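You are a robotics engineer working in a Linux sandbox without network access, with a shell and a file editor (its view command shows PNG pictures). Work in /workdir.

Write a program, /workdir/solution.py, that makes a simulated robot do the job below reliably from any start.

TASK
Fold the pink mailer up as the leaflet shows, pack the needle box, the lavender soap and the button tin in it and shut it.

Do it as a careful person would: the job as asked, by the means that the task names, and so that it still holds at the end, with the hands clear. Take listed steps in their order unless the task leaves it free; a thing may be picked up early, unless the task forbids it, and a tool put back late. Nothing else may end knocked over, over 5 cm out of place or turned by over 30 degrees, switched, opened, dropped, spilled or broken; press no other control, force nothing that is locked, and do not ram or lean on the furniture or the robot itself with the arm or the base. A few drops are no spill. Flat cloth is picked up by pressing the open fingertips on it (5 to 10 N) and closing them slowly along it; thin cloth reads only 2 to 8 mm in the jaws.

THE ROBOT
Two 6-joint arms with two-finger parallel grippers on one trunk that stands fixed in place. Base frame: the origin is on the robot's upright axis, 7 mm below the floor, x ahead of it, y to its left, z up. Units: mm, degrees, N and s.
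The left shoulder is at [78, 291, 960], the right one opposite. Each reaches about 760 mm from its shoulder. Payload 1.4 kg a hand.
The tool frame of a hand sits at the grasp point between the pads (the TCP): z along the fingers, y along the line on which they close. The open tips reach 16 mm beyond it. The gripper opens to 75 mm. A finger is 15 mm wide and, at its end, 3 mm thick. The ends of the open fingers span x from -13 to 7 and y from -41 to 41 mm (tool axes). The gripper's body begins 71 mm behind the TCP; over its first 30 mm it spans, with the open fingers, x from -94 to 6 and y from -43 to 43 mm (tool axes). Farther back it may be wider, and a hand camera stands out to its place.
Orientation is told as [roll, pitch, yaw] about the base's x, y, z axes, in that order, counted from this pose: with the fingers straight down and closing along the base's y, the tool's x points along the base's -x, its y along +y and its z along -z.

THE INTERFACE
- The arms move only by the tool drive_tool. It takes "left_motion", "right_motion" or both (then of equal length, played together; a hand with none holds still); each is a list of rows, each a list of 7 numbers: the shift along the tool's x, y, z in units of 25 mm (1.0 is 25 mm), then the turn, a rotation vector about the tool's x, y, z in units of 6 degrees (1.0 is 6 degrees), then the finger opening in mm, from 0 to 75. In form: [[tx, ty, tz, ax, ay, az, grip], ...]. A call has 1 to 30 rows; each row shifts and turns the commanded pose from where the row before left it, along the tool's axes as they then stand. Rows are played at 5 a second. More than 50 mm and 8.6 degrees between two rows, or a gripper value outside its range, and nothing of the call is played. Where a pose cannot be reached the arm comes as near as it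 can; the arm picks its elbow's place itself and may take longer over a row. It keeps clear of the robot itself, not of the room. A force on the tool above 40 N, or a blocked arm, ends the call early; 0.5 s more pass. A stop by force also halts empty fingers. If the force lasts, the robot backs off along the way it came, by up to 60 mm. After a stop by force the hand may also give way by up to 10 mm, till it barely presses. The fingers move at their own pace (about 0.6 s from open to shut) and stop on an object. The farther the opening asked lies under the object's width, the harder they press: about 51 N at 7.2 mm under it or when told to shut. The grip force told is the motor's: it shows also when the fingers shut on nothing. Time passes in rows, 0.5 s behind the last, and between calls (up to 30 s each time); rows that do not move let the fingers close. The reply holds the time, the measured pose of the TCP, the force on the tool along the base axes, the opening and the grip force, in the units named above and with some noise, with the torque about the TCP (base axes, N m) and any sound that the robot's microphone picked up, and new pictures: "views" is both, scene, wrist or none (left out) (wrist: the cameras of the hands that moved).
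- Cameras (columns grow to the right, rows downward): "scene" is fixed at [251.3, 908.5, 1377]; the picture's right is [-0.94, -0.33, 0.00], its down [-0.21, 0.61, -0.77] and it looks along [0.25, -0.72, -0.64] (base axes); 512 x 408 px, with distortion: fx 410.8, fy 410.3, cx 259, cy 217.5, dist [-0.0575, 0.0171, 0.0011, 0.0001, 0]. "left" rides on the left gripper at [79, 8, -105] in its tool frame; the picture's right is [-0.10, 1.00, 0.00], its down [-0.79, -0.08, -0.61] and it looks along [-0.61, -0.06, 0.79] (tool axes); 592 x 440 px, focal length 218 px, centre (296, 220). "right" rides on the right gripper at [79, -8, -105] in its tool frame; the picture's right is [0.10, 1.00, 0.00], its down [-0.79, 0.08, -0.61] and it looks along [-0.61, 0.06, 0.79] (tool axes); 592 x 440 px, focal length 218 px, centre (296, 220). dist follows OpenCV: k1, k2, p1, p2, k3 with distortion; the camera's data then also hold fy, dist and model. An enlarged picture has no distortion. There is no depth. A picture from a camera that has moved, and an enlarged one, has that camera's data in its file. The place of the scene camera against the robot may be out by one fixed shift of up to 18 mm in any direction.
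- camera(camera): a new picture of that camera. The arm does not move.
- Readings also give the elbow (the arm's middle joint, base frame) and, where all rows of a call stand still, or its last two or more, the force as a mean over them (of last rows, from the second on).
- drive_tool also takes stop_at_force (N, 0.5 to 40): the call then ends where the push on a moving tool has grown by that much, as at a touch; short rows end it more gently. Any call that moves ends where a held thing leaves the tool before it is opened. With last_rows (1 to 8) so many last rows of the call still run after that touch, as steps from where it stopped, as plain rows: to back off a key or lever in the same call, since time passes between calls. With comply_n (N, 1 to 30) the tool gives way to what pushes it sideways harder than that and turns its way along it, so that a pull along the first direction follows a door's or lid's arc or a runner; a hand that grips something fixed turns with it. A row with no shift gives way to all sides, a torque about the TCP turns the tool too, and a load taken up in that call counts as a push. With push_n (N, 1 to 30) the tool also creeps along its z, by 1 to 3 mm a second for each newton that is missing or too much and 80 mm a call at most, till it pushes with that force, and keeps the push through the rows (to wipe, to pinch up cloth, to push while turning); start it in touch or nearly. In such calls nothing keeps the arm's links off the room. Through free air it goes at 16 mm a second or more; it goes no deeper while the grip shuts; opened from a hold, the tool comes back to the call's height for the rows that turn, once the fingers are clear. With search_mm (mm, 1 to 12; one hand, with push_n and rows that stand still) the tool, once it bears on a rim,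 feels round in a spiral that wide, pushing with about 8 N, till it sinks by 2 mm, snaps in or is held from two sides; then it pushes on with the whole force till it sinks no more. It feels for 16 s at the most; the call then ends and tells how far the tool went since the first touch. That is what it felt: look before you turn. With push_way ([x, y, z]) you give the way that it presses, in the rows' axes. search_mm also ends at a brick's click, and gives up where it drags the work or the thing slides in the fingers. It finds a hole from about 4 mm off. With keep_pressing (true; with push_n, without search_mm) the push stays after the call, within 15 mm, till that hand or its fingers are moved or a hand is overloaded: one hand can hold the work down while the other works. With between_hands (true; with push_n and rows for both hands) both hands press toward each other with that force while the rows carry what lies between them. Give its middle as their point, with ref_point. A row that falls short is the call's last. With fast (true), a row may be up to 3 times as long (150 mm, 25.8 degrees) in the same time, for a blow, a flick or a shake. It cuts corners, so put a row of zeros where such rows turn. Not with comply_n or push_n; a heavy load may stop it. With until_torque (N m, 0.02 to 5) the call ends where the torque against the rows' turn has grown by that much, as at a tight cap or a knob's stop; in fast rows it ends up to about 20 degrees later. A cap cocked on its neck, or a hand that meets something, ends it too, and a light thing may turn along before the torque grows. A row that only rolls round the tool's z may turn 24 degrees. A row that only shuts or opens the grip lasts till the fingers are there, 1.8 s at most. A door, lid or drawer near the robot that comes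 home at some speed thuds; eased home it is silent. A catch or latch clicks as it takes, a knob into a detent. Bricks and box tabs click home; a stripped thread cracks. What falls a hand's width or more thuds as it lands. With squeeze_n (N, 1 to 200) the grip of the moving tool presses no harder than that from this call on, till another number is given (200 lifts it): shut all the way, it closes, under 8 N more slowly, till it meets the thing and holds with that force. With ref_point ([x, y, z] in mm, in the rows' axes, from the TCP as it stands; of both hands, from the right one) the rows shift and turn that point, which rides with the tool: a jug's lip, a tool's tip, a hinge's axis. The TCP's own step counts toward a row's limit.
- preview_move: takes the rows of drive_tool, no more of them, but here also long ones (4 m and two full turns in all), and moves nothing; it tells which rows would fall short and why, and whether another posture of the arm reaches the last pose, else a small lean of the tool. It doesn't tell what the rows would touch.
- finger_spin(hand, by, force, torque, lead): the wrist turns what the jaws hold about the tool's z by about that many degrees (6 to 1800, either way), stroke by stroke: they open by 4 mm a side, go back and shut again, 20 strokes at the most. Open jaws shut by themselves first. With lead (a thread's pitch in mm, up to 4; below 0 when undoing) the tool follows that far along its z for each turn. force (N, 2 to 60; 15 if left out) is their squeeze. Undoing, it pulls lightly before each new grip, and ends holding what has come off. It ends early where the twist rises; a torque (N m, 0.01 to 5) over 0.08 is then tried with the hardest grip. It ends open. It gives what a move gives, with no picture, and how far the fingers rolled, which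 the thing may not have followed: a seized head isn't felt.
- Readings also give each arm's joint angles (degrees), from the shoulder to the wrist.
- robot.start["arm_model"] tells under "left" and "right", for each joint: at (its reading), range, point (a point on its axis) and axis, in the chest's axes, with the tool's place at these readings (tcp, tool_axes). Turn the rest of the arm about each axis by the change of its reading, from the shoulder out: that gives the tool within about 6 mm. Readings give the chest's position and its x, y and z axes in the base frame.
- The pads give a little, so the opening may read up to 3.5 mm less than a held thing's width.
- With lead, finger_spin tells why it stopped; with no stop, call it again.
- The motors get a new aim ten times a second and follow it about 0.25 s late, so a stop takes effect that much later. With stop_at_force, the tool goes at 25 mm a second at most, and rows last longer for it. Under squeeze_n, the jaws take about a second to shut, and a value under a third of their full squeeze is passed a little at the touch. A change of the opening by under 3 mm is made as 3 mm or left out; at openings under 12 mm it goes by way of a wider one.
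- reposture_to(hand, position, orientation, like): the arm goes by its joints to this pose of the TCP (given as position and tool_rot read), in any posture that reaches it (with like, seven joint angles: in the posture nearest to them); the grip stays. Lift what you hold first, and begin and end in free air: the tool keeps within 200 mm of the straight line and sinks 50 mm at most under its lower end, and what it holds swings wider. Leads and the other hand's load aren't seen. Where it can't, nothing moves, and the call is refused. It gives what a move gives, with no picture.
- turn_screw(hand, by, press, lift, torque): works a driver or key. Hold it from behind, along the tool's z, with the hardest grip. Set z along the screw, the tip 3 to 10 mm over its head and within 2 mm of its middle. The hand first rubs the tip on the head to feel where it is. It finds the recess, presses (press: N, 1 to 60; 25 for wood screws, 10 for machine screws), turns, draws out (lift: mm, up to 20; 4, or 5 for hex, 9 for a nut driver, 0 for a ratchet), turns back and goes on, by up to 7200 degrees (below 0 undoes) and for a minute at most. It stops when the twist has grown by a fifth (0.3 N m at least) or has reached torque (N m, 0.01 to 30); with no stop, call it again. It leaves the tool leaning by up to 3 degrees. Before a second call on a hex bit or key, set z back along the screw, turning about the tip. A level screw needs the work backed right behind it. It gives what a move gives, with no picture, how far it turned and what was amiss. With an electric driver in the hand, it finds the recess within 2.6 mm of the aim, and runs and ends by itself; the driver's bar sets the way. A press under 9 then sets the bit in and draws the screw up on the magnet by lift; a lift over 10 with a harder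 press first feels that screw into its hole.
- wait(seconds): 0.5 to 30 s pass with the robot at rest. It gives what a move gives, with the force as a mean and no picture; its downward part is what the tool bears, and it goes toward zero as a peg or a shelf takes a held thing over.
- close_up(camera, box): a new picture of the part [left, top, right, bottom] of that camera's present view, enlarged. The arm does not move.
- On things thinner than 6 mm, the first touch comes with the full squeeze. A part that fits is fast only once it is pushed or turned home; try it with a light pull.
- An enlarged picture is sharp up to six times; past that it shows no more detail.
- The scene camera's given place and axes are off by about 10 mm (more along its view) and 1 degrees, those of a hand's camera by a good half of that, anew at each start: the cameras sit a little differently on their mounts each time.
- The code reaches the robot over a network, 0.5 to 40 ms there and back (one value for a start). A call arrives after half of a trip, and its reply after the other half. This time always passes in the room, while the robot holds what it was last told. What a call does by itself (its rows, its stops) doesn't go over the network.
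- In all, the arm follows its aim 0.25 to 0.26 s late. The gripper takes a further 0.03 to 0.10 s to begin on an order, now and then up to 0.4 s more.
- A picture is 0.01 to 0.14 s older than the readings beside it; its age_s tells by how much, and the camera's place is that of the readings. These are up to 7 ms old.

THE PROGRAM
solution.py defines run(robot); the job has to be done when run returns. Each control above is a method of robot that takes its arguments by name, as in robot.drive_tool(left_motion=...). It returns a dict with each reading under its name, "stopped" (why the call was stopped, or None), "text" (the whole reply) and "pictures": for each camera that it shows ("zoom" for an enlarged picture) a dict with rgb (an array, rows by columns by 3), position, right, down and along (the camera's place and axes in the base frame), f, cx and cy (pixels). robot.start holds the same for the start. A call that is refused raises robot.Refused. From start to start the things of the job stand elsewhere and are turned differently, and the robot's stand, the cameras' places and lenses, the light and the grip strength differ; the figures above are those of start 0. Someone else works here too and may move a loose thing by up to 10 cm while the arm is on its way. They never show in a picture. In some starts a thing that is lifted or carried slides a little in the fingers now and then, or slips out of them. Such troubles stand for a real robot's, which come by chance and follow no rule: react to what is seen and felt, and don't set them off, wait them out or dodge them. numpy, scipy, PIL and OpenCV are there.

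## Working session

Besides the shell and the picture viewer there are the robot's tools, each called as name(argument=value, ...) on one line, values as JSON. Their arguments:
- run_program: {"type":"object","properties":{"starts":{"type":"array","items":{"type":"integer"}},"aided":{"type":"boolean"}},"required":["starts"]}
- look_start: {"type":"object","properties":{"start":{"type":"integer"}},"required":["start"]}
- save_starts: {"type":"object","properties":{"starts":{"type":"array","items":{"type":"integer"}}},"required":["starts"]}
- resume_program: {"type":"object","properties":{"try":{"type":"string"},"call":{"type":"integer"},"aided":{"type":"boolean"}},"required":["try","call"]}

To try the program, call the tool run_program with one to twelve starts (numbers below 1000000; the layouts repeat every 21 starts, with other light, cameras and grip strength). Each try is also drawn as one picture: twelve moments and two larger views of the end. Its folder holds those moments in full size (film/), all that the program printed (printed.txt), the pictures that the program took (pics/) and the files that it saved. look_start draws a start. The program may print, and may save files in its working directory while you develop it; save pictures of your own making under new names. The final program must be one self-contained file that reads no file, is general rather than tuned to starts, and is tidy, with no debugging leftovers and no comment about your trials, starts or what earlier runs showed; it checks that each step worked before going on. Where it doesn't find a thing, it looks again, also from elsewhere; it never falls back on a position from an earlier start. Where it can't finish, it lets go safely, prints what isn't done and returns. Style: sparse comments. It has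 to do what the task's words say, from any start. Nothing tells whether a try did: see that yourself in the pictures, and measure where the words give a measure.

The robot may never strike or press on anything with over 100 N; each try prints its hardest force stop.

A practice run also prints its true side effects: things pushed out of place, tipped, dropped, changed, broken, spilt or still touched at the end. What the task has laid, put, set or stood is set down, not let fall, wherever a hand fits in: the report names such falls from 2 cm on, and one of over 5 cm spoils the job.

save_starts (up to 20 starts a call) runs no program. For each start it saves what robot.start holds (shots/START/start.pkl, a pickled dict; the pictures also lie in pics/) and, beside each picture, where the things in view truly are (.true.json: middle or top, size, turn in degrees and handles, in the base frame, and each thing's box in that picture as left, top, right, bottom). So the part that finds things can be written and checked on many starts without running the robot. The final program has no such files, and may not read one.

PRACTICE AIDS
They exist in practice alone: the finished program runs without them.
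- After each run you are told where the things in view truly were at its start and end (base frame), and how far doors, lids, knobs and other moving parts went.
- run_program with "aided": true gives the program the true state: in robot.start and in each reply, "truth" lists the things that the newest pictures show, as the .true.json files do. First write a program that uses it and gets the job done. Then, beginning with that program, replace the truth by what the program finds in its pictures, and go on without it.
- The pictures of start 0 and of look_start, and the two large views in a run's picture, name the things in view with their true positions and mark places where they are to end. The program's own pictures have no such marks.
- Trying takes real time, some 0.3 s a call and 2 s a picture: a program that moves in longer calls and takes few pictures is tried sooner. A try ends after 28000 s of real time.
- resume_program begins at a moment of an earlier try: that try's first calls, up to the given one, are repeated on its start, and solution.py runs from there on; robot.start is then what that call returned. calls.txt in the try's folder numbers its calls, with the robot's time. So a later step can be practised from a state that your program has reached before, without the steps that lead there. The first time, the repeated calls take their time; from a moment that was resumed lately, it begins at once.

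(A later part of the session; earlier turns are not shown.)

```bash
cd /workdir && cat src/60_work.py
```

```text
# ---------------------------------------------------------------- working with both hands

Plan = collections.namedtuple('Plan', 'cost arm path hold', defaults=[None] * 3)
EASY, HARD = 28, 60  # costs of plans
POSES = np.stack(np.meshgrid(range(320, 501, 15), range(-160, 381, 15), range(-220, 31, 5), indexing='ij'), -1)


def apart(poses, others):
    """About how many mm the mailer's rim moves between poses."""
    return np.linalg.norm((poses - others) * [1, 1, 3], axis=-1)


def way_lengths(pose, toll):
    """The length of the best way from a pose to each of the others, with a toll for each one that it passes."""
    direct, steps = apart(POSES, pose), apart(POSES[:3, :3, :3], POSES[1, 1, 1])
    lengths = np.where(direct < direct.min() + 10, direct, 1e5)
    for _ in range(90):
        lengths = np.minimum(lengths, ndimage.grey_erosion(lengths, structure=-steps, mode='nearest') + toll)
    return lengths.ravel()


def pushed(mailer, point, way, middle, gyration):
    """The poses that the mailer goes through when it is pushed one way at a point, all in its own axes."""
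    step = gyration / 12
    rate = np.degrees(np.cross(point - middle, way)[2] * step / gyration ** 2)
    yaws = mailer.yaw + rate * np.arange(1, 17)
    places = mailer.at(*middle) + np.cumsum(spin(Z, yaws - rate / 2) @ way * step, 0) - spin(Z, yaws) @ middle
    return np.vstack([mailer.pose, np.c_[places[:, :2], yaws]])


def nudges(blank):
    """The ways to push the flat blank by its edges: each is a stroke, its place and the poses that it brings."""
    for panel, point, outward in zip(EDGE_PANEL[::2], EDGE_POINT[::2], EDGE_OUTWARD[::2]):
        along = 17 * np.cross(Z, outward)
        free, *flanks = blank.distance(blank.at(*point) + [16 * outward, along - 3 * outward, -along - 3 * outward] @ blank.axes.T)
        for way in spin(Z, vec(-18, 0, 18)) @ -outward if free > 13 and max(flanks) < 0 else ():
            yield nudging, (NAMES[panel], point[:2], outward[:2]), pushed(blank, point, way, 61 * Y, 147)


def prods(tray):
    """The ways to push the finished tray by its walls."""
    for side, share in itertools.product((-1, 1), np.linspace(-1, 1, 7)):
        for wall, spot in (('outer', side), (side * 138, 40 * share)), ('back' if side > 0 else 'front', (72 * share, side * 96)):
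            place, axes = tray.on(wall, *spot)
            yield prodding, (wall, spot), pushed(tray, tray.local(place), axes[:, 2] @ tray.axes, 15 * Y, 90)


def drags(mailer, goal):
    """The ways to draw the mailer by its floor, toward a pose or straight ahead."""
    for way, spot in itertools.product(((goal - mailer.pose) * [1, 1, 0] + X, 120 * X), ((0, 0), (0, 35))):
        yield dragging, spot, np.linspace(mailer.pose, mailer.pose + way, 17)


class Hands:
    """Strokes by one hand while the other holds the mailer down."""

    def __init__(self, rig, mailer, table):
        self.rig, self.mailer, self.table = rig, mailer, table
        self.planner = Planner(rig, table)
        self.holder, self.opening, self.failures = None, 0, 0

    def travel(self, arm, q, grip=None):
        """Waypoints to a posture; the other hand steps aside if need be."""
        self.rig.confirm(arm)
        with contextlib.suppress(Trouble):
            return self.planner.route(arm, q, self.mailer, grip)
        other = self.rig.other(arm)
        if other is not self.holder:
            self.rig.confirm(other)
            self.rig.move(other, *self.planner.route(other, PARKED[other.side], self.mailer))
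        return self.planner.route(arm, q, self.mailer, grip)

    def park(self, arm):
        if span(solve(arm.side, *arm.aim)[0], PARKED[arm.side]) > 8:
            self.rig.move(arm, *self.travel(arm, PARKED[arm.side]))

    def make_way(self, arm, path):
        other = self.rig.other(arm)
        if jostling(np.stack(sweep(arm, path), 1), standing(other)).max() > -10:
            self.park(other)

    def take_hold(self, arm, point):
        self.opening, above = point.get('grip', 0), solve(arm.side, *entry(point, point['axes']))[0]
        pinch = [dict(at=point['first'], step=12), dict(grip=0, rows=7), dict(push=point['push'] / 2)] if self.opening else []
        self.rig.move(arm, *self.travel(arm, above, self.opening), *pinch, dict(at=point['at'], axes=point['axes'], step=5),
                      dict(push=0.6 * point['push'], rows=2), squeeze_n=22)
        self.holder, spare = arm, max(32 - np.linalg.norm(arm.felt), 0) / np.linalg.norm(point['push'])
        self.rig.move(arm, dict(push=min(0.6 + 0.7 * spare, 1) * point['push'], rows=2))

    def let_go(self):
        if self.holder:
            arm, self.holder = self.holder, None
            tip, axes = arm.aim
            self.rig.move(arm, dict(push=0 * Z, rows=2), dict(grip=self.opening, rows=1 + self.opening // 10),
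                          dict(at=tip + 10 * Z), dict(at=tip + 10 * Z - (12 + 1.5 * self.opening) * axes[:, 2]))

    def best_hold(self, arm, holds, shapes, others, limit):
        best = np.inf, None
        for rank, hold in enumerate(holds):
            points = [{'later': shapes, 'first': each['at'] + 18 * Z, **each} for each in (hold, hold.get('then')) if each]
            cost, path = self.planner.stroke(arm, points, others, min(limit, best[0]) - rank)
            if path:
                best = cost + rank, path
        return best

    def change_hold(self, hold):
        arm = self.holder
        path = self.best_hold(arm, [hold], (), standing(self.rig.other(arm)), 90)[1]
        if not path:
            raise Trouble('the hands do not reach')
        self.let_go()
        self.take_hold(arm, path[0])

    def plan(self, strokes, holds=(), limit=HARD):
        """Choose one of some strokes, the hand for it and one of some holds for the other hand."""
        stroke, best = self.planner.stroke, Plan(limit)
        alone = [(*stroke(arm, points, (), limit), points, arm) for points in strokes for arm in self.rig.arms]
        for least, path, points, arm in sorted(alone, key=lambda plan: plan[0]):
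            if path and not holds:
                return Plan(least, arm, path)
            other, shapes = self.rig.other(arm), [point['shape'] for point in points if 'alone' not in point][::-2]
            if least + 3 < best.cost:
                more, hold = self.best_hold(other, holds, shapes, sweep(arm, path), best.cost - least)
                best = Plan(least + more, arm, path, hold) if hold else best
            if least + 15 < best.cost:
                tips = [np.tile(point['at'], (2, len(BALL_RADIUS), 1)) for point in path[::-2] if 'alone' not in point]
                more, hold = self.best_hold(other, holds, shapes, tips, best.cost - least)
                if hold:
                    cost, beside = stroke(arm, points, sweep(other, hold), best.cost - more)
                    best = Plan(cost + more, arm, beside, hold) if beside else best
        return best

    def best_pose(self, recipe, usual, limit):
        """Search the free poses round some usual ones for that in which a step is easiest."""
        odds = np.min([np.linalg.norm((POSES - pose) / [35, 90, 14], axis=-1) + rank
                       for rank, pose in enumerate(np.atleast_2d(usual))], 0)
        poses, odds = (each[odds < 4.5 + self.failures] for each in (POSES, odds))
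        odds[self.table.lack(self.mailer, poses) > 0] = np.inf
        best = None
        for tried in range(30 + 20 * self.failures):
            pose = poses[odds.argmin()]
            if odds.min() == np.inf or best is not None and limit < 20 + tried:
                break
            strokes, holds = recipe(self.mailer.moved(*pose))
            plan = self.plan([[dict(point, wary=True) for point in points] for points in strokes], holds, limit)
            best, limit = (pose, plan.cost) if plan.path else (best, limit)
            odds += 1.5 * np.exp(-(((poses - pose) / [25, 50, 10]) ** 2).sum(1))
        print('   best pose', best, round(limit), tried)  # DEBUG
        return best

    def arrange(self, recipe, usual, easy=EASY):
        """Bring the mailer into a pose that suits a step; returns the plan for it.

        The recipe gives the strokes and holds that would do for the mailer in a given pose.
        """
        def short_of(pose, tolerance):
            return pose is not None and apart(self.mailer.pose, pose) > tolerance

        goal, plan = None, Plan(HARD)
        for attempt in range(9):
            if self.mailer.roll:
                self.set_upright()
                continue
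            plan = self.plan(*recipe(self.mailer))
            if plan.cost < easy + 2 * attempt - 10 * self.failures or attempt == 8:
                break
            if not short_of(goal, 15):
                goal = self.best_pose(recipe, usual, plan.cost - 6)
            if not short_of(goal, 10 if plan.path else 0) or not self.shift(goal):
                break
        print('plan', round(plan.cost), plan.arm and plan.arm.side, end=' ')  # DEBUG
        return plan if plan.path or not self.failures else self.plan(*recipe(self.mailer), 2 * HARD)

    def prepare(self, recipe, usual, easy=EASY):
        """Bring mailer and hands to the beginning of a step; returns the free hand and its path."""
        return self.begin(self.arrange(recipe, usual, easy))

    def begin(self, plan):
        _, arm, path, hold = plan
        if not path:
            raise Trouble('the hands do not reach')
        if hold:
            self.make_way(self.rig.other(arm), hold)
            self.take_hold(self.rig.other(arm), hold[0])
        else:
            self.make_way(arm, path)
        self.approach(arm, path[0])
        return arm, path

    def approach(self, arm, point):
        """Go to a stroke's first point; from above if it is low, for fingertips that scrape the table dig in."""
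        lift = max(self.table.height + 13 - point['at'][2], 0) * Z
        lift *= arm.slack(point['at'] + lift, point['axes']) > 1
        q = solve(arm.side, point['at'] + lift, point['axes'])[0]
        self.rig.move(arm, *self.travel(arm, q, point.get('grip', 0)), dict(point, at=point['at'] + lift), squeeze_n=20)
        self.rig.settle(arm, 2.5, 2)
        if lift.any():
            self.rig.move(arm, dict(point, step=7))

    def guide(self, arm, path, **options):
        """Go along a path point by point, with as much of each push as the card turns out to take."""
        share = 1
        for point in path:
            push = point.get('push', 0 * Z)
            self.rig.move(arm, dict(point, push=share * push), **options)
            if push.any():
                share = np.clip(0.4 * share + 0.6 * arm.pressing(unit(push)) / np.linalg.norm(push), 0.3, 2)
            self.note(arm, f'g{share:.2f}')  # DEBUG

    def stopover(self, goal):
        """The pose to make for next on a free way to another."""
        def scrapes(stops):
            lack = np.maximum(self.table.lack(self.mailer, np.linspace(start, stops, 24)) - tight, 0)
            return 60 * lack.max(0) + apart(stops, start) * lack.mean(0)

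        start = self.mailer.pose
        tight = np.clip(self.table.lack(self.mailer, np.array([start, goal])).max(), 3, 12)
        if not scrapes(goal):
            return goal
        toll = 10 * np.maximum(self.table.lack(self.mailer, POSES), 0)
        first, rest, poses = way_lengths(start, toll), way_lengths(goal, toll), POSES.reshape(-1, 3)
        lengths = first + rest + 500 * (rest > rest[first.argmin()] - 30)
        likely = np.argsort(lengths)[np.r_[:200, 200:3000:7]]
        cramped = beyond(-poses[likely, 0], -min(goal[0], 365), 8)
        return poses[likely[np.argmin(scrapes(poses[likely]) + cramped + lengths[likely] + 0.5 * rest[likely])]]

    def slide(self, goal, *ways):
        """The plan for that one of some ways to push or draw the mailer that takes it nearest to a pose."""
        strokes, places, poses = zip(*ways)
        poses = np.array(poses)
        lack = np.maximum(self.table.lack(self.mailer, poses), 0)
        left = apart(poses, goal) + 5 * (np.maximum.accumulate(lack, 1) - lack[:, :1] + lack) + beyond(-poses[..., 0], -330, 8)
        for _ in range(150):
            which, length = np.unravel_index(left[:, 1:].argmin(), left[:, 1:].shape)
            shapes = [self.mailer.moved(*poses[which, round(i)]) for i in np.linspace(0, length + 1, length // 4 + 2)]
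            plan = self.plan([strokes[which](shapes, places[which])], limit=EASY)
            if plan.path:
                break
            left[which, max(length - 1, 0):] = np.inf
        return plan

    def tow(self, goal):
        """The plan that leads the mailer toward a pose by its front wall, or else slides it."""
        mailer = self.mailer
        flat = [('front ear', s) for s in (-1, 1) if mailer['front ear', s] < 20]
        for share in (1, 0.6, 0.3):
            shapes = [mailer.moved(*mailer.pose + part * (goal - mailer.pose)) for part in np.linspace(0, share, 6)]
            plan = self.plan([leading(shapes, ('front', (u, -103), (0, -1)), 30, touch=flat) for u in (0, -40, 40)])
            if plan.cost < 45:
                return plan
        return self.slide(goal, *prods(mailer) if mailer.rolled(-1) and mailer.rolled(1) else drags(mailer, goal))

    def shift(self, goal):
        """Move the mailer toward another pose; returns whether there was a way to."""
        mailer, goal = self.mailer, self.stopover(goal)
        plan = self.tow(goal) if mailer['front'] > 55 else self.slide(goal, *drags(mailer, goal), *nudges(mailer))
        print('   shift', plan.path and plan.path[-1]['shape'].pose.round(), round(plan.cost), plan.arm and plan.arm.side)  # DEBUG
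        if not plan.path:
            return False
        arm, path = self.begin(plan)
        self.rig.move(arm, *path[1:-2], dict(rows=2), squeeze_n=30)
        self.note(arm, 'slid')  # DEBUG
        farther = arm.aim[0] + np.clip(arm.aim[0] - arm.tip, -12, 12) * [1, 1, 0]
        if arm.slack(farther, arm.aim[1]) > 0:
            self.rig.move(arm, dict(at=farther, rows=3))
        self.rig.move(arm, *path[-2:])
        self.mailer = path[-1]['shape']
        self.look()
        return True

    def set_upright(self):
        """Bring a mailer that has toppled back onto its floor."""
        shapes = [self.mailer.tipped(roll) for roll in np.linspace(self.mailer.roll, 0, 6)]
        pokes = [poking(shapes, ('outer', s), (s * 135, -30), -3) for s in (-1, 1) if self.mailer['outer', s] < 20]
        arm, path = self.begin(self.plan(pokes + [leading(shapes, ('front', (u, -103), (0, -1))) for u in (0, -40, 40)], limit=90))
        self.guide(arm, path[1:], squeeze_n=30)
        self.rig.move(arm, dict(push=0 * Z, rows=2), dict(at=arm.aim[0] + 15 * Z))
        self.mailer = shapes[-1]
        self.look()

    def watch(self, target, slant=0.9):
        """Let go, and take pictures of a place with all cameras."""
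        self.let_go()
        for arm in sorted(self.rig.arms, key=lambda each: -each.tip[2]):
            path = self.planner.stroke(arm, [watching(self.mailer, arm, target, slant)], standing(self.rig.other(arm)))[1]
            self.rig.move(arm, *self.travel(arm, path[0]['q'] if path else PARKED[arm.side]), dict(grip=75, rows=3))
        scene = View(self.rig.robot.start['pictures']['scene'], self.rig)
        corners = scene.project(target + 230 * np.vstack([np.eye(3), -np.eye(3)]))
        box = np.clip([corners.min(0), corners.max(0)], 0, scene.size).ravel()
        return [*map(self.rig.view, self.rig.arms), self.rig.view(box=box)]

    def look(self, expected=()):
        """See where the mailer is and how its creases stand, some of which should have taken new angles."""
        shapes = [self.mailer.folded(expected), self.mailer] if expected else [self.mailer]
        self.mailer = due = shapes[0]
        spots = [due.on(name, *PANELS[name][3].mean(0))[0] for name in ('floor', 'floor', 'lid', *expected)]
        unlikely = [due.tipped(0) if due.roll else due.toppled()] if due['back'] > 25 else []
        for slant, turns, more in (0.9, [0], []), (0.5, [0, -35, 35], unlikely), (0.7, range(-150, 181, 30), []):
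            views = self.watch(np.mean(spots[:4], 0), slant)
            guesses = [shape.moved(*due.pose + yaw * Z) for yaw in turns for shape in shapes + more]
            found, seen = follow(views, guesses, list(expected))
            self.see(views, shapes, expected, found, seen)  # DEBUG
            if seen > 0.33:
                self.mailer = found
                return
        raise Trouble('the mailer is not to be seen')

    def withdraw(self, arm):
        """Ease a hand off whatever it touches, backward or else upward."""
        (tip, axes), grip = arm.pose, min(arm.width + 18, 75) * (arm.width > 1)
        self.rig.move(arm, dict(at=tip, push=0 * Z, spot=0 * Z, grip=grip, rows=4))
        ways = np.linspace(10 * Z - 45 * axes[:, 2], 45 * Z, 4)
        q, slack = solve(arm.side, tip + ways, np.tile(axes, (4, 1, 1)))
        lack = np.maximum(jostling(bodies(arm, q, grip), standing(self.rig.other(arm))) - 8, 0) + 99 * (slack < 2)
        self.rig.move(arm, dict(at=tip + ways[lack.argmin()], step=10))

    def recover(self):
        holder, self.holder = self.holder, None
        for arm in sorted(self.rig.arms, key=lambda each: each is holder):
            with contextlib.suppress(Trouble):
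                self.withdraw(arm)

    def attempt(self, step, *arguments):
        """Do a step; after trouble, free the hands and see how things stand."""
        for _ in range(3):
            try:
                return step(*arguments)
            except Trouble as trouble:
                print('TROUBLE', trouble)  # DEBUG
                self.planner.caution += 8 * ('would meet' in str(trouble))
                self.recover()
                step, arguments, last = self.look, (), trouble
        raise last

    def finish(self):
        for arm in self.rig.arms:
            with contextlib.suppress(Trouble):
                self.let_go()
                self.park(arm)
```

```bash
cd /workdir && sed -n '108,126p' runs/123_start58/calls.txt | cut -c1-420; grep -n -A14 ">> start_front" runs/123_start58/log.txt | cut -c1-260 | head -50
```

```text
108 283.6 s drive_tool
109 284.8 s drive_tool
110 286.3 s drive_tool
111 288.2 s drive_tool
112 291.1 s drive_tool
113 291.1 s camera
114 291.2 s camera
115 291.2 s close_up
116 300.2 s drive_tool
117 301.1 s drive_tool
118 309.7 s drive_tool
119 310.4 s drive_tool
120 311.3 s drive_tool
121 312.5 s drive_tool
122 313.9 s drive_tool
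123 315.6 s drive_tool
124 316.9 s drive_tool
125 318.6 s drive_tool
126 319.3 s reposture_to
11:>> start_front    best pose [ 380  125 -155] 2 1
12-   shift [ 371.  107. -163.] 24 left
13-== 115 [401, 97, 743] y-169 
14-plan 5 right    ## STOP 121 stopped in row 2 (right hand): the force on the tool passed its limit at 62 N (the readings are from after the stop); the commanded pose is now the measured one
15-TROUBLE stopped in row 2 (right hand): the force on the tool passed its limit at 62 N (the readings are from after the stop); the commanded pose is now the measured one
16-== 132 [401, 98, 743] y-169 lid=17
17:>> start_front plan 5 right == 150 [405, 103, 744] y-167 front=10
18:>> start_front    best pose None 1 29
19-plan 7 right == 169 [405, 103, 743] y-167 front=12
20->> fold_front plan 7 left == 191 [405, 101, 743] y-166 front=87 fe-=-28 fe+=-28
21->> stand_lid plan 9 right TROUBLE row 4 (row 4: the arm would meet the other arm; short by 11.0 mm and 3.0 degrees)
22-== 211 lid=48 tuck=10 ~ tuck=0(10)
23->> fold_back    best pose [ 380   95 -125] 24 4
24-   shift [ 380.   95. -125.] 1 left
25-== 220 [385, 98, 743] y-124 lid=46 ~ tuck=2(10)
26-plan 24 right == 239 [383, 100, 743] y-123 front=76 back=73 lid=-32 fe-=-23 be-=-9 be+=-9 ~ tuck=4(10)
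27->> fold_ear front 1    best pose [ 365   65 -100] 14 1
28-   shift [ 365.   65. -100.] 1 left
29-== 250 [370, 68, 744] y-100 fe-=-21 fe+=-26
30-plan 12 right == 271 [372, 67, 743] y-98 front=86 fe+=81
31->> fold_ear back 1 plan 20 right == 294 [373, 67, 743] y-98 be+=81
32->> fold_ear front -1 plan 10 left == 316 fe-=82
```

```bash
cd /workdir && cat src/20_arm.py
```

```text
# ---------------------------------------------------------------- arms

STIFFNESS = vec(80, 80, 80, 10, 10, 10)
TYPICAL_LAG, GEAR_LOSS = vec(0.37, 0.65, 0.6, 0.52, 0.7, 0.6), 0.16
TIP_MARKS = np.array([[3.0, -38.7, 14.5], [3.0, 38.7, 14.5]])


class Arm:
    """One arm. Its poses are true poses of the fingertips: joint offsets and friction are made up for."""

    def __init__(self, side, reply):
        self.side = side
        self.offsets = np.zeros(6)
        self.mount = np.zeros(6)
        self.lag, self.sag = TYPICAL_LAG.copy(), np.zeros(6)
        self.read(reply)
        self.grip, self.spot, self.load, self.unsure = 75, 0 * Z, 0, False
        self.restart()

    def read(self, reply):
        axes = Rotation.from_euler('xyz', reply[self.side + '_tool_rot'], degrees=True).as_matrix() @ DOWN
        self.reading = np.array(reply[self.side + '_position'], float) + axes @ TIP, axes
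        self.q = solve(self.side, *self.reading)[0]
        self.felt = np.array(reply[self.side + '_contact_force'], float)
        self.width = float(reply[self.side + '_width'])

    def restart(self):
        self.command = self.reading
        self.aim = self.pose
        self.push, self.way, self.trim = np.zeros(3), np.zeros(6), np.zeros(6)

    @property
    def pose(self):
        return chain(self.side, self.q + self.offsets)[:2]

    @property
    def tip(self):
        return self.pose[0]

    def pressing(self, way):
        """How hard the fingertips press one way, from how far they stand off their aim."""
        levers = torques(self.side, self.q, way)
        return self.push @ way + (self.aim[0] - self.tip) @ way / max(1000 * levers @ (levers / STIFFNESS), 4)

    def joints_for(self, tip, axes):
        q, slack = solve(self.side, tip, axes)
        q = q - self.offsets
        return q, np.minimum(slack + 2, np.minimum(q - JOINT_LOW, JOINT_HIGH - q).min(-1))

    def slack(self, tip, axes):
        return self.joints_for(tip, axes)[1]

    def plan(self, path):
        """One state for each row along waypoints that may name at, axes, push, spot, grip, evenly, step and rows."""
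        (tip, axes), push, grip, way, trim = self.aim, self.push, self.grip, self.way, self.trim
        last, spot, states = self.joints_for(tip, axes)[0], self.spot, []
        for point in path:
            shift, swing = point.get('at', tip) - tip, turn_of(axes.T @ point.get('axes', axes))
            more, opening, spot = point.get('push', push) - push, point.get('grip', grip), point.get('spot', spot)
            count = int(np.ceil(max(point.get('rows', 1), np.linalg.norm(shift) / point.get('step', 25),
                                    np.linalg.norm(swing) / 7.5)))
            for grip in np.linspace(grip if 'evenly' in point else opening, opening, count + 1)[1:]:
                tip, axes, push = tip + shift / count, axes @ turn(swing / count), push + more / count
                q, slack = self.joints_for(tip, axes)
                way = np.clip(way + (q - last) / 0.12, -1, 1)
                trim, last = trim * np.exp(-abs(q - last) / 2), q
                loads = torques(self.side, q, push, spot), own_weight(self.side, q)
                press, weight = np.degrees(loads / STIFFNESS)
                target = q + (self.lag + GEAR_LOSS * abs(press + weight)) * way + self.sag + trim + press
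                if slack < 0:
                    raise Trouble(f'the {self.side} hand does not reach {tip.round()}')
                target = np.clip(target, np.maximum(JOINT_LOW + 0.7, [-180, -180, 20, -180, -180, -180]),
                                 JOINT_HIGH - 0.7)
                states.append(dict(command=chain(self.side, target)[:2], aim=(tip, axes),
                                   push=push, grip=grip, spot=spot, way=way, trim=trim))
        return states

    def nudge(self):
        """Lean on the joints that stuck short of the aim."""
        error = self.joints_for(*self.aim)[0] - self.q
        off = abs(error) > vec(0.08, 0.08, 0.1, 0.15, 0.2, 0.5)
        leaning = np.sign(error) * self.way > 0.9
        self.trim = np.where(off, np.where(leaning, np.clip(self.trim + 0.7 * error, -1, 1), 0), self.trim)
        self.way = np.where(off, np.sign(error), self.way)


def row_toward(start, end):
    """The longest allowed row from one commanded pose toward another, and the pose that it ends in."""
    tcp, axes = start[0] - start[1] @ TIP, start[1]
    shift, swing = end[0] - end[1] @ TIP - tcp, turn_of(axes.T @ end[1])
    count = int(max(np.linalg.norm(shift) / 49, np.linalg.norm(swing) / 8.4)) + 1
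    row = [*(axes.T @ shift / count / 25).tolist(), *(swing / count / 6).tolist()]
    axes = axes @ turn(swing / count)
    return row, end if count == 1 else (tcp + shift / count + axes @ TIP, axes)


class Rig:
    """The robot: both arms and the cameras."""

    def __init__(self, robot):
        self.robot = robot
        self.robot = robot if isinstance(robot, Spy) else Spy(robot)  # DEBUG
        self.left, self.right = self.arms = Arm('left', robot.start), Arm('right', robot.start)
        self.scene_mount = np.zeros(6)
        self.reply, self.clicks = robot.start, 0

    def other(self, arm):
        return self.right if arm is self.left else self.left

    def take(self, reply):
        self.reply = reply
        self.clicks += str(reply.get('heard')).count('click')
        for arm in self.arms:
            arm.read(reply)

    def move(self, arm, *path, **options):
        self.move_together({arm: path}, **options)

    def move_together(self, paths, **options):
        plans = {arm: arm.plan(path) for arm, path in paths.items()}
        due, length = 0, max(len(plan) for plan in plans.values())
        while due < length:
            motion, numbers = {arm.side + '_motion': [] for arm in plans}, []
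            while due < length and len(numbers) < 30:
                states = [plan[min(due, len(plan) - 1)] for plan in plans.values()]
                for arm, state in zip(plans, states):
                    row, command = row_toward(arm.command, state['command'])
                    motion[arm.side + '_motion'].append(row + [float(state['grip'])])
                    vars(arm).update(state, command=command)
                numbers.append(due)
                due += all(arm.command is state['command'] for arm, state in zip(plans, states))
            self.take(self.robot.drive_tool(**motion, **options))
            stop = self.reply['stopped']
            hitch = stop or ''.join(self.reply[key] for key in self.reply if 'out of reach' in key)
            card_slid = 'left the tool' in hitch and not any(arm.load for arm in plans)
            for arm in (self.arms if stop else plans if hitch else ()):
                arm.command, arm.unsure = arm.reading, True
                if not card_slid:
                    arm.restart()
            if card_slid:
                due = numbers[min(int(re.search(r'row (\d+)|$', hitch)[1] or 30), len(numbers)) - 1]
                plans = {arm: plans.get(arm) or arm.plan([{}]) for arm in self.arms}
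            elif hitch:
                raise Trouble(hitch)

    def confirm(self, arm):
        """A stop changes the robot's commanded pose: set it to a known one again."""
        if arm.unsure:
            tip, axes = arm.command
            angles = Rotation.from_matrix(axes @ DOWN).as_euler('xyz', degrees=True)
            with contextlib.suppress(self.robot.Refused):
                self.take(self.robot.reposture_to(hand=arm.side, position=(tip - axes @ TIP).tolist(),
                                                  orientation=angles.tolist()))
                arm.unsure = False

    def settle(self, arm, within=1.2, tries=3):
        for _ in range(tries):
            if np.linalg.norm(arm.tip - arm.aim[0]) < within or np.linalg.norm(arm.felt) > 16:
                return
            arm.nudge()
            self.move(arm, {})

    def view(self, arm=None, box=None):
        """A new picture from a hand's camera, or else from the scene camera."""
        name = arm.side if arm else 'scene'
        if box is None:
            picture = self.robot.camera(camera=name)['pictures'][name]
        else:
            picture = self.robot.close_up(camera=name, box=[int(edge) for edge in box])['pictures']['zoom']
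        return View(picture, self, arm)
```

```bash
cd /workdir && OMP_NUM_THREADS=1 timeout 300 python3 exp/replay.py 123_start58/115 2>&1 | tail -30 | cut -c1-220; sed -n '1,14p' runs/123_start58/log.txt | cut -c1-250; ls runs/123_start58 | head -30; cat exp/dbg.py | head -90
```

```text
plan 5 right l [  30. -108.    1.] z [ 0.  0. -1.] x [ 1.  -0.3  0. ] [-18.  35. 113.  32.   0. -14.]
r [101. 236.  -1.] z [-0.4 -0.4 -0.9] x [ 0.1 -0.9  0.4] [  7.  27. 148. -16.  22.  90.]
r [ 94. 215.  -1.] z [-0.4 -0.4 -0.9] x [ 0.1 -0.9  0.4] [ 12.  28. 147. -18.  20.  95.]
r [ 91. 205.  21.] z [-0.5 -0.4 -0.8] x [ 0.1 -0.9  0.4] [ 13.  26. 157. -38.  21.  99.]
r [ 91. 194.  81.] z [-0.5 -0.4 -0.8] x [ 0.3 -0.9  0.2] [ 16.   6. 153. -15.  19.  87.]
r [ 89. 160. 139.] z [-0.5 -0.4 -0.8] x [ 0.3 -0.9  0.2] [ 24.  -5. 146.   2.  14.  93.]
r [ 88. 113. 188.] z [-0.5 -0.4 -0.8] x [ 0.3 -0.9  0.2] [ 34.  -8. 136.  13.   8. 101.]
r [ 88.  59. 223.] z [-0.5 -0.4 -0.8] x [ 0.3 -0.9  0.2] [ 44.  -5. 125.  21.   2. 109.]
116 l 18; 117 l 2; 118 r 22; 119 r 2; 120 r 2; 121 r 2; 122 r 4; 123 r 4; 124 r 4; 125 r 4; 126 r 14; 127 r 21; 128 l 5; 129 l 12; 130 r 22; 
   calibrate 0.72 0.82
   bias [-5.3 -2.8 -0.5] -0.8 [451.7 246.2 742.5] y-204.8  things [ 0.7 -4.4 -6. ] 1 [-0.4 -4.2 -2.1] -0 [-1.2 -4.1  1.1] -1
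== state 33 call 33
   best pose [ 365  215 -155] 9 2
   shift [ 416.  221. -191.] 8 left
== 43 [435, 217, 743] y165 
plan 10 right    calibrate 0.75 0.84
   bias [ 0.4 -4.4  1.2] -0.8 [435.4 212.6 744.2] y-195.8  things [-5.2 -3.2 -4.9] -2 [-5.1 -4.4 -1.5] -2 [-5.9 -3.7  0.5] -1
== state 91 call 91
>> start_lid plan 11 right == 106 lid=14
>> start_front    best pose [ 380  125 -155] 2 1
   shift [ 371.  107. -163.] 24 left
== 115 [401, 97, 743] y-169 
plan 5 right    ## STOP 121 stopped in row 2 (right hand): the force on the tool passed its limit at 62 N (the readings are from after the stop); the commanded pose is now the measured one
106.state
115.state
132.state
150.state
169.state
191.state
211.state
220.state
239.state
250.state
271.state
294.state
316.state
33.state
340.state
354.state
365.state
374.state
395.state
43.state
442.state
455.state
475.state
488.state
524.state
557.state
572.state
599.state
637.state
648.state
import pickle, os, time
np.set_printoptions(precision=1,suppress=True,linewidth=200)
TRUE={'front wall':'front','back wall':'back','lid':'lid','tuck flap':'tuck'}
for _n,_s in(('left',-1),('right',1)):
    for _a,_b in(('front ear','front ear'),('back ear','back ear'),('lid wing','wing'),('outer wall','outer'),('wall top','top'),('inner wall','inner')): TRUE[_n+' '+_a]=(_b,_s)
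def short(n): return n if isinstance(n,str) else ''.join(w[0] for w in n[0].split())+'-+'[n[1]>0]
def fmt(m): return f'{m.state[:3]} y{m.yaw:.1f} '+' '.join(f'{short(n)}={m[n]:.0f}' for n in CREASES if abs(m[n])>=1)
class Spy:
    def __init__(s,robot):
        s.robot=robot;s.start=robot.start;s.Refused=robot.Refused;s.n=0;s.T={};s.moved=0;s.note(robot.start)
    def note(s,r):
        for t in r.get('truth') or []: t['n']=s.n;s.T[TRUE.get(t['name'].replace('pink mailer ',''),t['name'])]=t
        for l in r['text'].split('\n'):
            if 'sound' in l or 'heard' in l: print('   ##',s.n,l)
        if r.get('stopped'): print('   ## STOP',s.n,r['stopped'])
    def __getattr__(s,k):
        def f(**kw):
            r=getattr(s.robot,k)(**kw);s.n+=1
            if k=='drive_tool': s.moved=s.n
            s.note(r);return r
        return f
    def true(s):
        m=s.T.get('pink mailer')
        if not m: return ''
        p=f"{[int(c) for c in m['centre']]} y{m['yaw']:.0f} "+(f"t{m['tilt']} " if m['tilt'] else '')
        new=p!=s.__dict__.get('oldp');s.oldp=p
        return (p if new else '')+s.changes()+s.slid()
    def slid(s):
        old=s.__dict__.setdefault('oldt',{});out=''
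        for n in 'needle box','lavender soap','button tin','narrow cream board':
            if n in s.T and s.T[n]['n']>=s.moved and s.T['pink mailer']['n']>=s.moved:
                c=vec(*s.T[n]['centre']);m=s.mailer();inside=m.contains(c);p=m.local(c) if inside else c
                if abs(p-old.setdefault(n,p)).max()>3.5: old[n]=p;out+=f" {n.split()[-1].upper()}{'' if inside else '!'}{p.round()}"
        return out
    def changes(s):
        old=s.__dict__.setdefault('old',{});out=[]
        for n in CREASES:
            if n in s.T and s.T[n]['n']>=s.moved and abs(s.T[n]['now']-old.get(n,0))>=1.5: old[n]=s.T[n]['now'];out.append(f"{short(n)}={old[n]:.0f}")
        return ' '.join(out)
    def mailer(s):
        m=s.T['pink mailer'];return Mailer([*m['centre'],m['yaw'],0]+[s.T[n]['now'] if n in s.T else 0 for n in CREASES])
def overlay(view,m,name=None,reach=6):
    im=np.ascontiguousarray(view.rgb[...,::-1]).copy()
    tu,sh=m.placements();P=sh[EDGE_PANEL]+np.einsum('nij,nj->ni',tu[EDGE_PANEL],EDGE_POINT)
    vis=(m.cast(view.eye,P-view.eye)>.985)&((P-view.eye)@view.axes[:,2]>10)
    for p in view.project(P[vis]):
        if abs(p).max()<3000: cv2.circle(im,(int(round(p[0])),int(round(p[1]))),1,(255,0,0),-1)
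    for p in match_edges(view,m,reach)[2]: im[int(round(p[1]))%im.shape[0],int(round(p[0]))%im.shape[1]]=(0,255,0)
    if name: cv2.imwrite(name,im)
    return im
def save_state(rig,name,say=1,**more):
    n=rig.robot.n+getattr(rig,'n0',0)
    pickle.dump(dict(arms=[dict(a.__dict__) for a in rig.arms],scene=rig.scene_mount,n=n,more=more),open(name+'.state','wb'));say and print('== state',name,'call',n)
def load_state(rig,path):
    d=pickle.load(open(path,'rb'));rig.scene_mount=d['scene'];rig.n0=d['n']
    for a,s in zip(rig.arms,d['arms']): a.__dict__.update(s)
    return d['more']
def save_views(views,name):
    pickle.dump([{**{k:x for k,x in v.__dict__.items() if k not in('rig','tones','robot')},'arm':v.arm and v.arm.side,'postures':{a.side:q for a,q in v.postures.items()}} for v in views],open(name,'wb'))
def load_views(rig,name):
    out=[]
    for d in pickle.load(open(name,'rb')):
        v=View(dict(rgb=d['rgb'],f=1,cx=0,cy=0,right=X,down=Y,along=Z,position=Z),rig);v.__dict__.update(d)
        v.arm=d['arm'] and getattr(rig,d['arm']);v.postures={getattr(rig,s):q for s,q in d['postures'].items()};v.place();out.append(v)
    return out
def show(rig,arm,m,tag=''):
    I=lambda v:','.join(f'{x:.0f}' for x in v)
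    print(rig.robot.n+getattr(rig,'n0',0),tag,arm.side[0],I(m.local(arm.tip)),'e',I((arm.tip-arm.aim[0])@m.axes),'F',I(arm.felt@m.axes),f'w{arm.width:.1f}' if arm.width>.3 else '',rig.robot.true())
DRY=PRECISE=False
def resume(robot,path):
    if 'scene' not in robot.start['pictures']: robot.start['pictures']['scene']=pickle.load(open(f"/workdir/shots/{int(path.split('start')[1].split('/')[0])%21}/start.pkl",'rb'))['pictures']['scene']
    rig=Rig(Spy(robot));more=load_state(rig,'/workdir/runs/'+path+'.state');return thaw(rig,more)
def thaw(rig,more):
    t=Table.__new__(Table);t.__dict__.update(more['table']);t.low,t.tall=t.low.astype(float),t.tall.astype(float);th=things_to_pack()
    for x in th: x.__dict__.update(more['things'][x.name])
    t.things=th;H=Job(rig,Mailer(more['m']),t);H.things=th;H.truth=more['truth'];return H
def keep(H,name,say=0):
    t=dict(vars(H.table));t.pop('views',0);t.update(low=t['low'].astype(np.float16),tall=t['tall'].astype(np.float16),things=[x.name for x in t['things']])
    save_state(H.rig,name,say,m=H.mailer.state,truth=H.truth,table=t,things={x.name:dict(middle=x.middle,yaw=x.yaw,packed=x.packed) for x in H.things})
def callno(H): return H.rig.robot.n+getattr(H.rig,'n0',0)
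def to_own(H,p): o,b,tw=H.truth;return o+b+turn(Z*tw)@(vec(*p)-o)
def true_mailer(H):
    S=H.rig.robot;m=Mailer(H.mailer.state);t=S.T.get('pink mailer')
    if t and t['n']>=S.moved: m.state[:2]=to_own(H,t['centre'])[:2];m.state[3]=m.yaw+wrap(t['yaw']+H.truth[2]-m.yaw)
    for n in CREASES:
        if n in S.T and S.T[n]['n']>=S.moved: m[n]=S.T[n]['now']
    return m
def diffs(m,t,lim=4):
    d=m.pose-t.pose;o=[f'xy{d[:2].round()}']*int(np.hypot(*d[:2])>5)+[f'yaw{d[2]:.1f}']*int(abs(d[2])>2)
    t=t.folded({('inner',s):t['inner',s]+t['top',s]-m['top',s] for s in(-1,1)})
```

```bash
cd /workdir && cat src/10_base.py | sed -n 1,145p; cat mk.sh; sed -n '91,140p' exp/dbg.py
```

```text
"""Fold the pink mailer, pack the three things in it and shut it.

Lengths are in mm, angles in degrees, forces in N. The mailer's own axes are u (along its
length), v (from the front wall to the lid) and w (up), counted from the middle of its floor.
"""
import collections
import contextlib
import functools
import itertools
import re

import cv2
import numpy as np
from scipy import ndimage
from scipy.spatial import distance
from scipy.spatial.transform import Rotation


class Trouble(Exception):
    """A step did not work."""


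def vec(*values):
    return np.array(values, float)


X, Y, Z = np.eye(3)
DOWN = np.diag([-1.0, 1.0, -1.0])


def cos(angle):
    return np.cos(np.radians(angle))


def sin(angle):
    return np.sin(np.radians(angle))


def unit(v):
    return v / max(np.linalg.norm(v), 1e-9)


def heading(angle):
    return vec(cos(angle), sin(angle), 0)


def bearing(v):
    return np.degrees(np.arctan2(v[1], v[0]))


def wrap(angle):
    return (angle + 180) % 360 - 180


def turn(vector):
    """The matrix of a rotation vector."""
    return cv2.Rodrigues(np.radians(np.asarray(vector, float)))[0]


def turn_of(matrix):
    return Rotation.from_matrix(matrix).as_rotvec(degrees=True)


def spin(axis, angles):
    """The matrices of turns about one axis."""
    x, y, z = axis
    twist, angles = np.array([[0, -z, y], [z, 0, -x], [-y, x, 0]]), np.radians(angles)[..., None, None]
    return np.eye(3) + np.sin(angles) * twist + (1 - np.cos(angles)) * (twist @ twist)


def angle_to(ways, way):
    return np.degrees(np.arccos(np.clip(ways @ unit(way), -1, 1)))


def box_distance(points, middle, half):
    return np.linalg.norm(np.maximum(abs(points - middle) - half, 0), axis=-1)


def attitude(fingers, camera_side):
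    """Tool axes with the fingers along one way and the camera toward another."""
    z = unit(fingers)
    x = unit(camera_side - z * (camera_side @ z))
    return np.stack([x, np.cross(z, x), z], 1)


# ---------------------------------------------------------------- kinematics

SHOULDER = {'left': vec(60, 300, 960), 'right': vec(60, -300, 960)}
UPPER_ARM, FOREARM, WRIST = 264.0, np.hypot(60, 245), 74.0
TIP = vec(-2, 0, 16)
WRIST_TO_TIP = vec(44, 0, 166.5) + TIP
JOINT_LOW = vec(-148, -88, 2, -88, -88, -118)
JOINT_HIGH = vec(148, 118, 175, 88, 88, 118)
LINK_WEIGHTS = vec(0, 31, 9, 4, 4.1, 0)


def chain(side, q):
    """The fingertips' place, the tool's axes and each joint's (point, axis), for one posture or many."""
    q = np.moveaxis(q, -1, 0)
    axes = spin(Z, q[0])
    point = SHOULDER[side] + 20 * axes[..., 0]
    joints = [(SHOULDER[side], Z)]
    for angle, link in zip(q[1:4], (UPPER_ARM * Z, vec(-60, 0, 245), WRIST * Z)):
        joints.append((point, axes[..., 1]))
        axes = axes @ spin(Y, angle)
        point = point + axes @ link
    joints.append((point, -axes[..., 0]))
    axes = axes @ spin(-X, q[4]) @ spin(Z, q[5])
    joints.append((point, axes[..., 2]))
    return point + axes @ WRIST_TO_TIP, axes, joints


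def solve(side, tip, axes):
    """Joint angles for one pose or many, and the degrees left to the nearest limit (below 0: out of reach)."""
    x, y, z = np.moveaxis(tip - axes @ WRIST_TO_TIP - SHOULDER[side], -1, 0)
    swing = np.arctan2(y, x)
    axes = spin(-Z, np.degrees(swing)) @ axes
    pitch = np.arctan2(axes[..., 0, 2], axes[..., 2, 2]) % (2 * np.pi)
    r, h = np.hypot(x, y) - 20 - WRIST * np.sin(pitch), z - WRIST * np.cos(pitch)
    stretch = (r * r + h * h - UPPER_ARM ** 2 - FOREARM ** 2) / (2 * UPPER_ARM * FOREARM)
    bend = np.arccos(np.clip(stretch, -1, 1))
    lift = np.arctan2(r, h) - np.arctan2(FOREARM * np.sin(bend), UPPER_ARM + FOREARM * np.cos(bend))
    elbow = bend + np.arctan2(60, 245)
    axes = spin(-Y, np.degrees(pitch)) @ axes
    sway, roll = np.arctan2(axes[..., 1, 2], axes[..., 2, 2]), np.arctan2(-axes[..., 0, 1], axes[..., 0, 0])
    q = np.degrees(np.stack([swing, lift, elbow, pitch - lift - elbow, sway, roll], -1))
    slack = np.degrees(bend) - 12 - 100 * np.maximum(stretch - 1, 0)
    return q, np.minimum(np.minimum(q - JOINT_LOW, JOINT_HIGH - q).min(-1), slack)


def torques(side, q, push, spot=0 * Z):
    """The joints' torques (N m) that press with the fingertips, or with a spot that lies some way from them."""
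    tip, axes, joints = chain(side, q)
    tip = tip + axes @ spot
    return np.stack([(np.cross(tip - point, push) * axis).sum(-1) for point, axis in joints], -1) / 1000


def own_weight(side, q):
    """The joints' torques (N m) that bear the arm."""
    _, axes, joints = chain(side, q)
    points, ways = np.array(joints).transpose(1, 0, 2)
    links = np.array([0 * Z, *np.diff(points[1:5], axis=0), 100 * axes[:, 2], 0 * Z]) * LINK_WEIGHTS[:, None]
    return (np.cross(np.cumsum(links[::-1], 0)[::-1], Z) * ways).sum(1) / 1000


#!/bin/bash
# mk.sh STATE 'python statements' : builds a resume experiment with notes on
cd /workdir; cat > exp/cur.py <<EOT
@logged
def run(robot):
    H=resume(robot,'$1');Hands.quiet=${3:-0}
    $2
EOT
./build.sh exp/cur.py
    return o+[f'{short(c)}={m[c]:.0f}({t[c]:.0f})' for c in CREASES if abs(m[c]-t[c])>lim and 'top' not in c]
def _see(H,views,shapes,expected,est,seen):
    n=callno(H);due=H.mailer;H.mailer=est;t=true_mailer(H);d=diffs(est,t,5);print('==',n,H.rig.robot.true(),*[f'q{seen:.2f}']*int(seen<.45),*(['~',*d] if d else []));save_views(views,f'look{n:04d}.views')
    pickle.dump(dict(expected=dict(expected),shapes=[s.state for s in shapes],true=t.state,est=est.state,q=seen),open(f'look{n:04d}.pkl','wb'))
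    if np.linalg.norm((est.pose-t.pose)*[1,1,2])>18 or diffs(est.moved(*t.pose),t,16) or seen<=.33: print('WRONG')
    H.mailer=est if seen>.33 else due;keep(H,f'{n}')
Hands.see=_see
def _note(H,arm,tag):
    if getattr(H,'quiet',1): return
    if not DRY: H.rig.view(arm if tag[0]=='.' and not PRECISE else None)
    show(H.rig,arm,H.mailer,tag)
Hands.note=_note
def _note_survey(H):
    S=H.rig.robot;t=S.T['pink mailer'];o=vec(*t['centre']);H.truth=o,H.mailer.centre-o,wrap(H.mailer.yaw-t['yaw']);H.things=list(H.table.things)
    print('   bias',H.truth[1],round(H.truth[2],1),fmt(H.mailer),'things',*[f"{x.middle-to_own(H,S.T[x.name]['centre'])} {(x.yaw-H.truth[2]-S.T[x.name]['yaw']+90)%180-90:.0f}" for x in H.things if x.name in S.T])
    n=callno(H);keep(H,f'{n}',1);save_views(H.table.views,f'survey{n:04d}.views');del H.table.views
Hands.note_survey=_note_survey
def plan_of(H,path):
    m=H.mailer
    for p in path: print('     ',m.local(p['at']),'z',p['axes'][:,2]@m.axes,'x',p['axes'][:,0]@m.axes,p['q'].round(),round(p.get('grip',-1)))
import sys,traceback
def logged(f):
    """Print to log.txt; only the last lines go to the reply."""
    def run(robot):
        with open('log.txt','w',1) as o,contextlib.redirect_stdout(o):
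            try: f(robot);print('DONE')
            except Trouble as e: print('GAVE UP',e)
            except Exception: traceback.print_exc(file=o)
        print(''.join(open('log.txt').readlines()[-2:]))
    return run
def _snap(H,arm,tag,thing=None):
    if DRY: return
    v=H.rig.view(arm);n=callno(H);S=H.rig.robot;save_views([v],f'{tag}{n:04d}.views');T={k:t for k,t in S.T.items() if t['n']>=S.moved}
    pickle.dump(dict(guess=H.mailer.state,true=true_mailer(H).state,T=T),open(f'{tag}{n:04d}.pkl','wb'))
    if thing and thing.name in T:
        t=T[thing.name];m=S.mailer()
        if tag=='after': print('put',m.local(vec(*t['centre'])).round(),round((t['yaw']-m.yaw)%180-90),t['tilt'],end=' ')
        else: print(tag,((to_own(H,t['centre'])-arm.tip)@arm.pose[1]).round(),end=' ')
Hands.snap=_snap
def verbose():
    b=Hands.begin
    def begin(H,plan):
        if plan.path: plan_of(H,(plan.hold or [])+plan.path)
        r=b(H,plan);H.holder and H.note(H.holder,'.hold');return r
    Hands.begin=begin
def loud(name):
    f=getattr(Job,name)
    def g(H,*a):
        Hands.quiet=0
        try: f(H,*a)
```

```bash
cd /workdir && cat > exp/cur.py <<'EOT'
@logged
def run(robot):
    H=resume(robot,'123_start58/115');Hands.quiet=1
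    verbose()
    t=Rig.take
    def take(rig,reply):
        t(rig,reply);a=rig.right;print(callno(H),'tip',H.mailer.local(a.tip),'aim',H.mailer.local(a.aim[0]),'F',a.felt,'T',reply['right_ft_torque'],'q',a.q.round(),'L',rig.left.felt)
    Rig.take=take
    print('table',H.table.height,H.mailer.centre)
    H.start_front()
EOT
./build.sh exp/cur.py; grep -n "def shoving" -A32 src/55_strokes.py; grep -n "def stroke" -B2 -A62 src/45_plan.py
```

```text
43:def shoving(shapes, edge, force, **more):
44-    """A stroke that pushes a panel on through some shapes."""
45-    return [behind(shapes[0], edge, gap=12, **more)] + [
46-        behind(shape, edge, force * min(i, 1), -8 * (i < 2), **more) for i, shape in enumerate(shapes)]
47-
48-
49-def poking(shapes, panel, spot, force):
50-    """A stroke that pushes a panel on through some shapes with the very fingertips."""
51-    def point(shape, gap, push):
52-        place, axes = shape.on(panel, *spot)
53-        way = axes[:, 2] * np.sign(force)
54-        return dict(at=lambda tools: place - way * (thickness(tools, way) + CARD / 2 + gap), shape=shape,
55-                    push=push * way, step=10)
56-
57-    return [point(shapes[0], 14, 0)] + [point(shape, 1, abs(force) * min(i, 1)) for i, shape in enumerate(shapes)]
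58-
59-
60-def prodding(shapes, place):
61-    """A stroke that pushes the finished tray through some poses by a spot on a wall."""
62-    return [dict(point, steady=10) for point in poking(shapes, *place, 1) + poking(shapes[-1:], *place, 1)[::-1]]
63-
64-
65-def beside(shape, edge, out, up=-CARD / 2, **more):
66-    """A stroke's point with the upright fingers' flat side toward the edge of a panel."""
67-    place, outward, _ = rim(shape, edge)
68-    level = shape.way(*edge[2])
69-    options = np.vstack([attitude(-Z, np.cross(Z, level * side)) @ spin(Y, np.arange(-30, 31, 5)) for side in (-1, 1)])
70-    return dict(at=lambda tools: place + 3 * level + out * outward + (up + 7 * abs(tools[..., 2:, 0])) * Z, shape=shape,
71-                options=options, wish=lambda tools: (tools[..., 2, 0] / 0.25) ** 2, **{'steady': 100, 'step': 12, **more})
72-
73-
74-def prying(shapes, edge, force):
75-    """A stroke that presses against the edge of a flat panel and so lifts it."""
121-        return (span(command + arm.offsets, q) / 8) ** 2 + over ** 2 + np.maximum(lack, 0) ** 2 / 2
122-
123:    def stroke(self, arm, points, others=(), limit=90):
124-        """Choose the hand's attitude at each point of a stroke; returns its cost and its waypoints.
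125-
126-        A point names at (a place, or a function of the attitudes) and the mailer's shape by then. It may
127-        name the attitudes allowed (options), a cost of them (wish) and the panels that the fingers may touch.
128-        """
129-        layers, grip = [], 0
130-        for point in points:
131-            grip = point.get('grip', grip)
132-            axes = point.get('options', point['shape'].axes @ ATTITUDES)
133-            cost = point.get('wish', lambda _: 0)(axes) + np.zeros(len(axes))
134-            axes, cost = axes[cost < 25], cost[cost < 25]
135-            at = point['at'](axes) if callable(point['at']) else np.tile(point['at'], (len(axes), 1))
136-            q, slack = arm.joints_for(at, axes)
137-            q += arm.offsets
138-            if 'first' in point:
139-                slack = np.minimum(slack, arm.slack(*entry(point, axes)))
140-            cost += point.get('toll', 0) + 3 / np.maximum(slack - 2, 0.1) + (q[:, 4] / 75) ** 8 + ('wary' in point) * beyond(-slack, -9, 2.5)
141-            borne = (at[:, 2] > self.table.height + 5) | (self.table.inland(at) > 15)
142-            at, axes, q, cost = (values[borne & (slack > 3.5)] for values in (at, axes, q, cost))
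143-            before = np.zeros(len(q), int)
144-            if layers:
145-                _, last_axes, last_q, last_cost, _ = layers[-1]
146-                last_axes = point.get('turned', np.eye(3)) @ last_axes
147-                change = 12 * point.get('steady', 1) * (3 - axes.reshape(-1, 9) @ last_axes.reshape(-1, 9).T)
148-                change += last_cost + 99 * (abs(q[:, 5:] - last_q[:, 5]) > point.get('roll', 70))
149-                before, cost = change.argmin(1), cost + change.min(1)
150-            order, enough = np.argsort(cost), limit
151-            for first in range(0, len(order), 100):
152-                batch = order[first:first + 100]
153-                if cost[batch[0]] < enough:
154-                    cost[batch] += self.hindrance(arm, q[batch], grip, point, () if 'alone' in point else others)
155-                    enough = min(enough, cost[batch].min() + (0.01 if point is points[-1] else 20))
156-            if not (cost < enough).any():
157-                return np.inf, None
158-            layers.append([values[cost < enough] for values in (at, axes, q, cost, before)])
159-        path, index = [], layers[-1][3].argmin()
160-        for point, (at, axes, q, _, before) in zip(points[::-1], layers[::-1]):
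161-            path.insert(0, dict(point, at=at[index], axes=axes[index], q=q[index]))
162-            index = before[index]
163-        return layers[-1][3].min(), path
164-
165-    def route(self, arm, goal, mailer, grip=None):
166-        """Waypoints through free air from the arm's aim to a posture."""
167-        ends, others = np.array([solve(arm.side, *arm.aim)[0], goal]), standing(self.rig.other(arm))
168-        grip = arm.grip if grip is None else grip
169-        tight = self.crowding(arm, ends, grip, [mailer], others, least=10)
170-
171-        def free(a, b):
172-            q = np.linspace(a, b, int(span(a, b).max() / 1.6) + 2)
173-            allowed = np.maximum((tight + 1 - span(q[..., None, :], ends) / 2).max(-1), -3) + leeway
174-            return (self.crowding(arm, q, grip, [mailer], others, least=10) <= allowed).all(0)
175-
176-        for leeway in 0, 7, 12:
177-            stops, trail = [ends[0]], self.connect(arm.side, ends, free)
178-            if trail:
179-                break
180-        else:
181-            raise Trouble('a hand finds no free way')
182-        while trail:
183-            reached = max(i for i, stop in enumerate(trail) if i == 0 or free(stops[-1], stop))
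184-            stops, trail = stops + [trail[reached]], trail[reached + 1:]
185-        postures = np.vstack([np.linspace(a, b, int(span(a, b) / 6.5) + 2)[1:] for a, b in zip(stops, stops[1:])])
```

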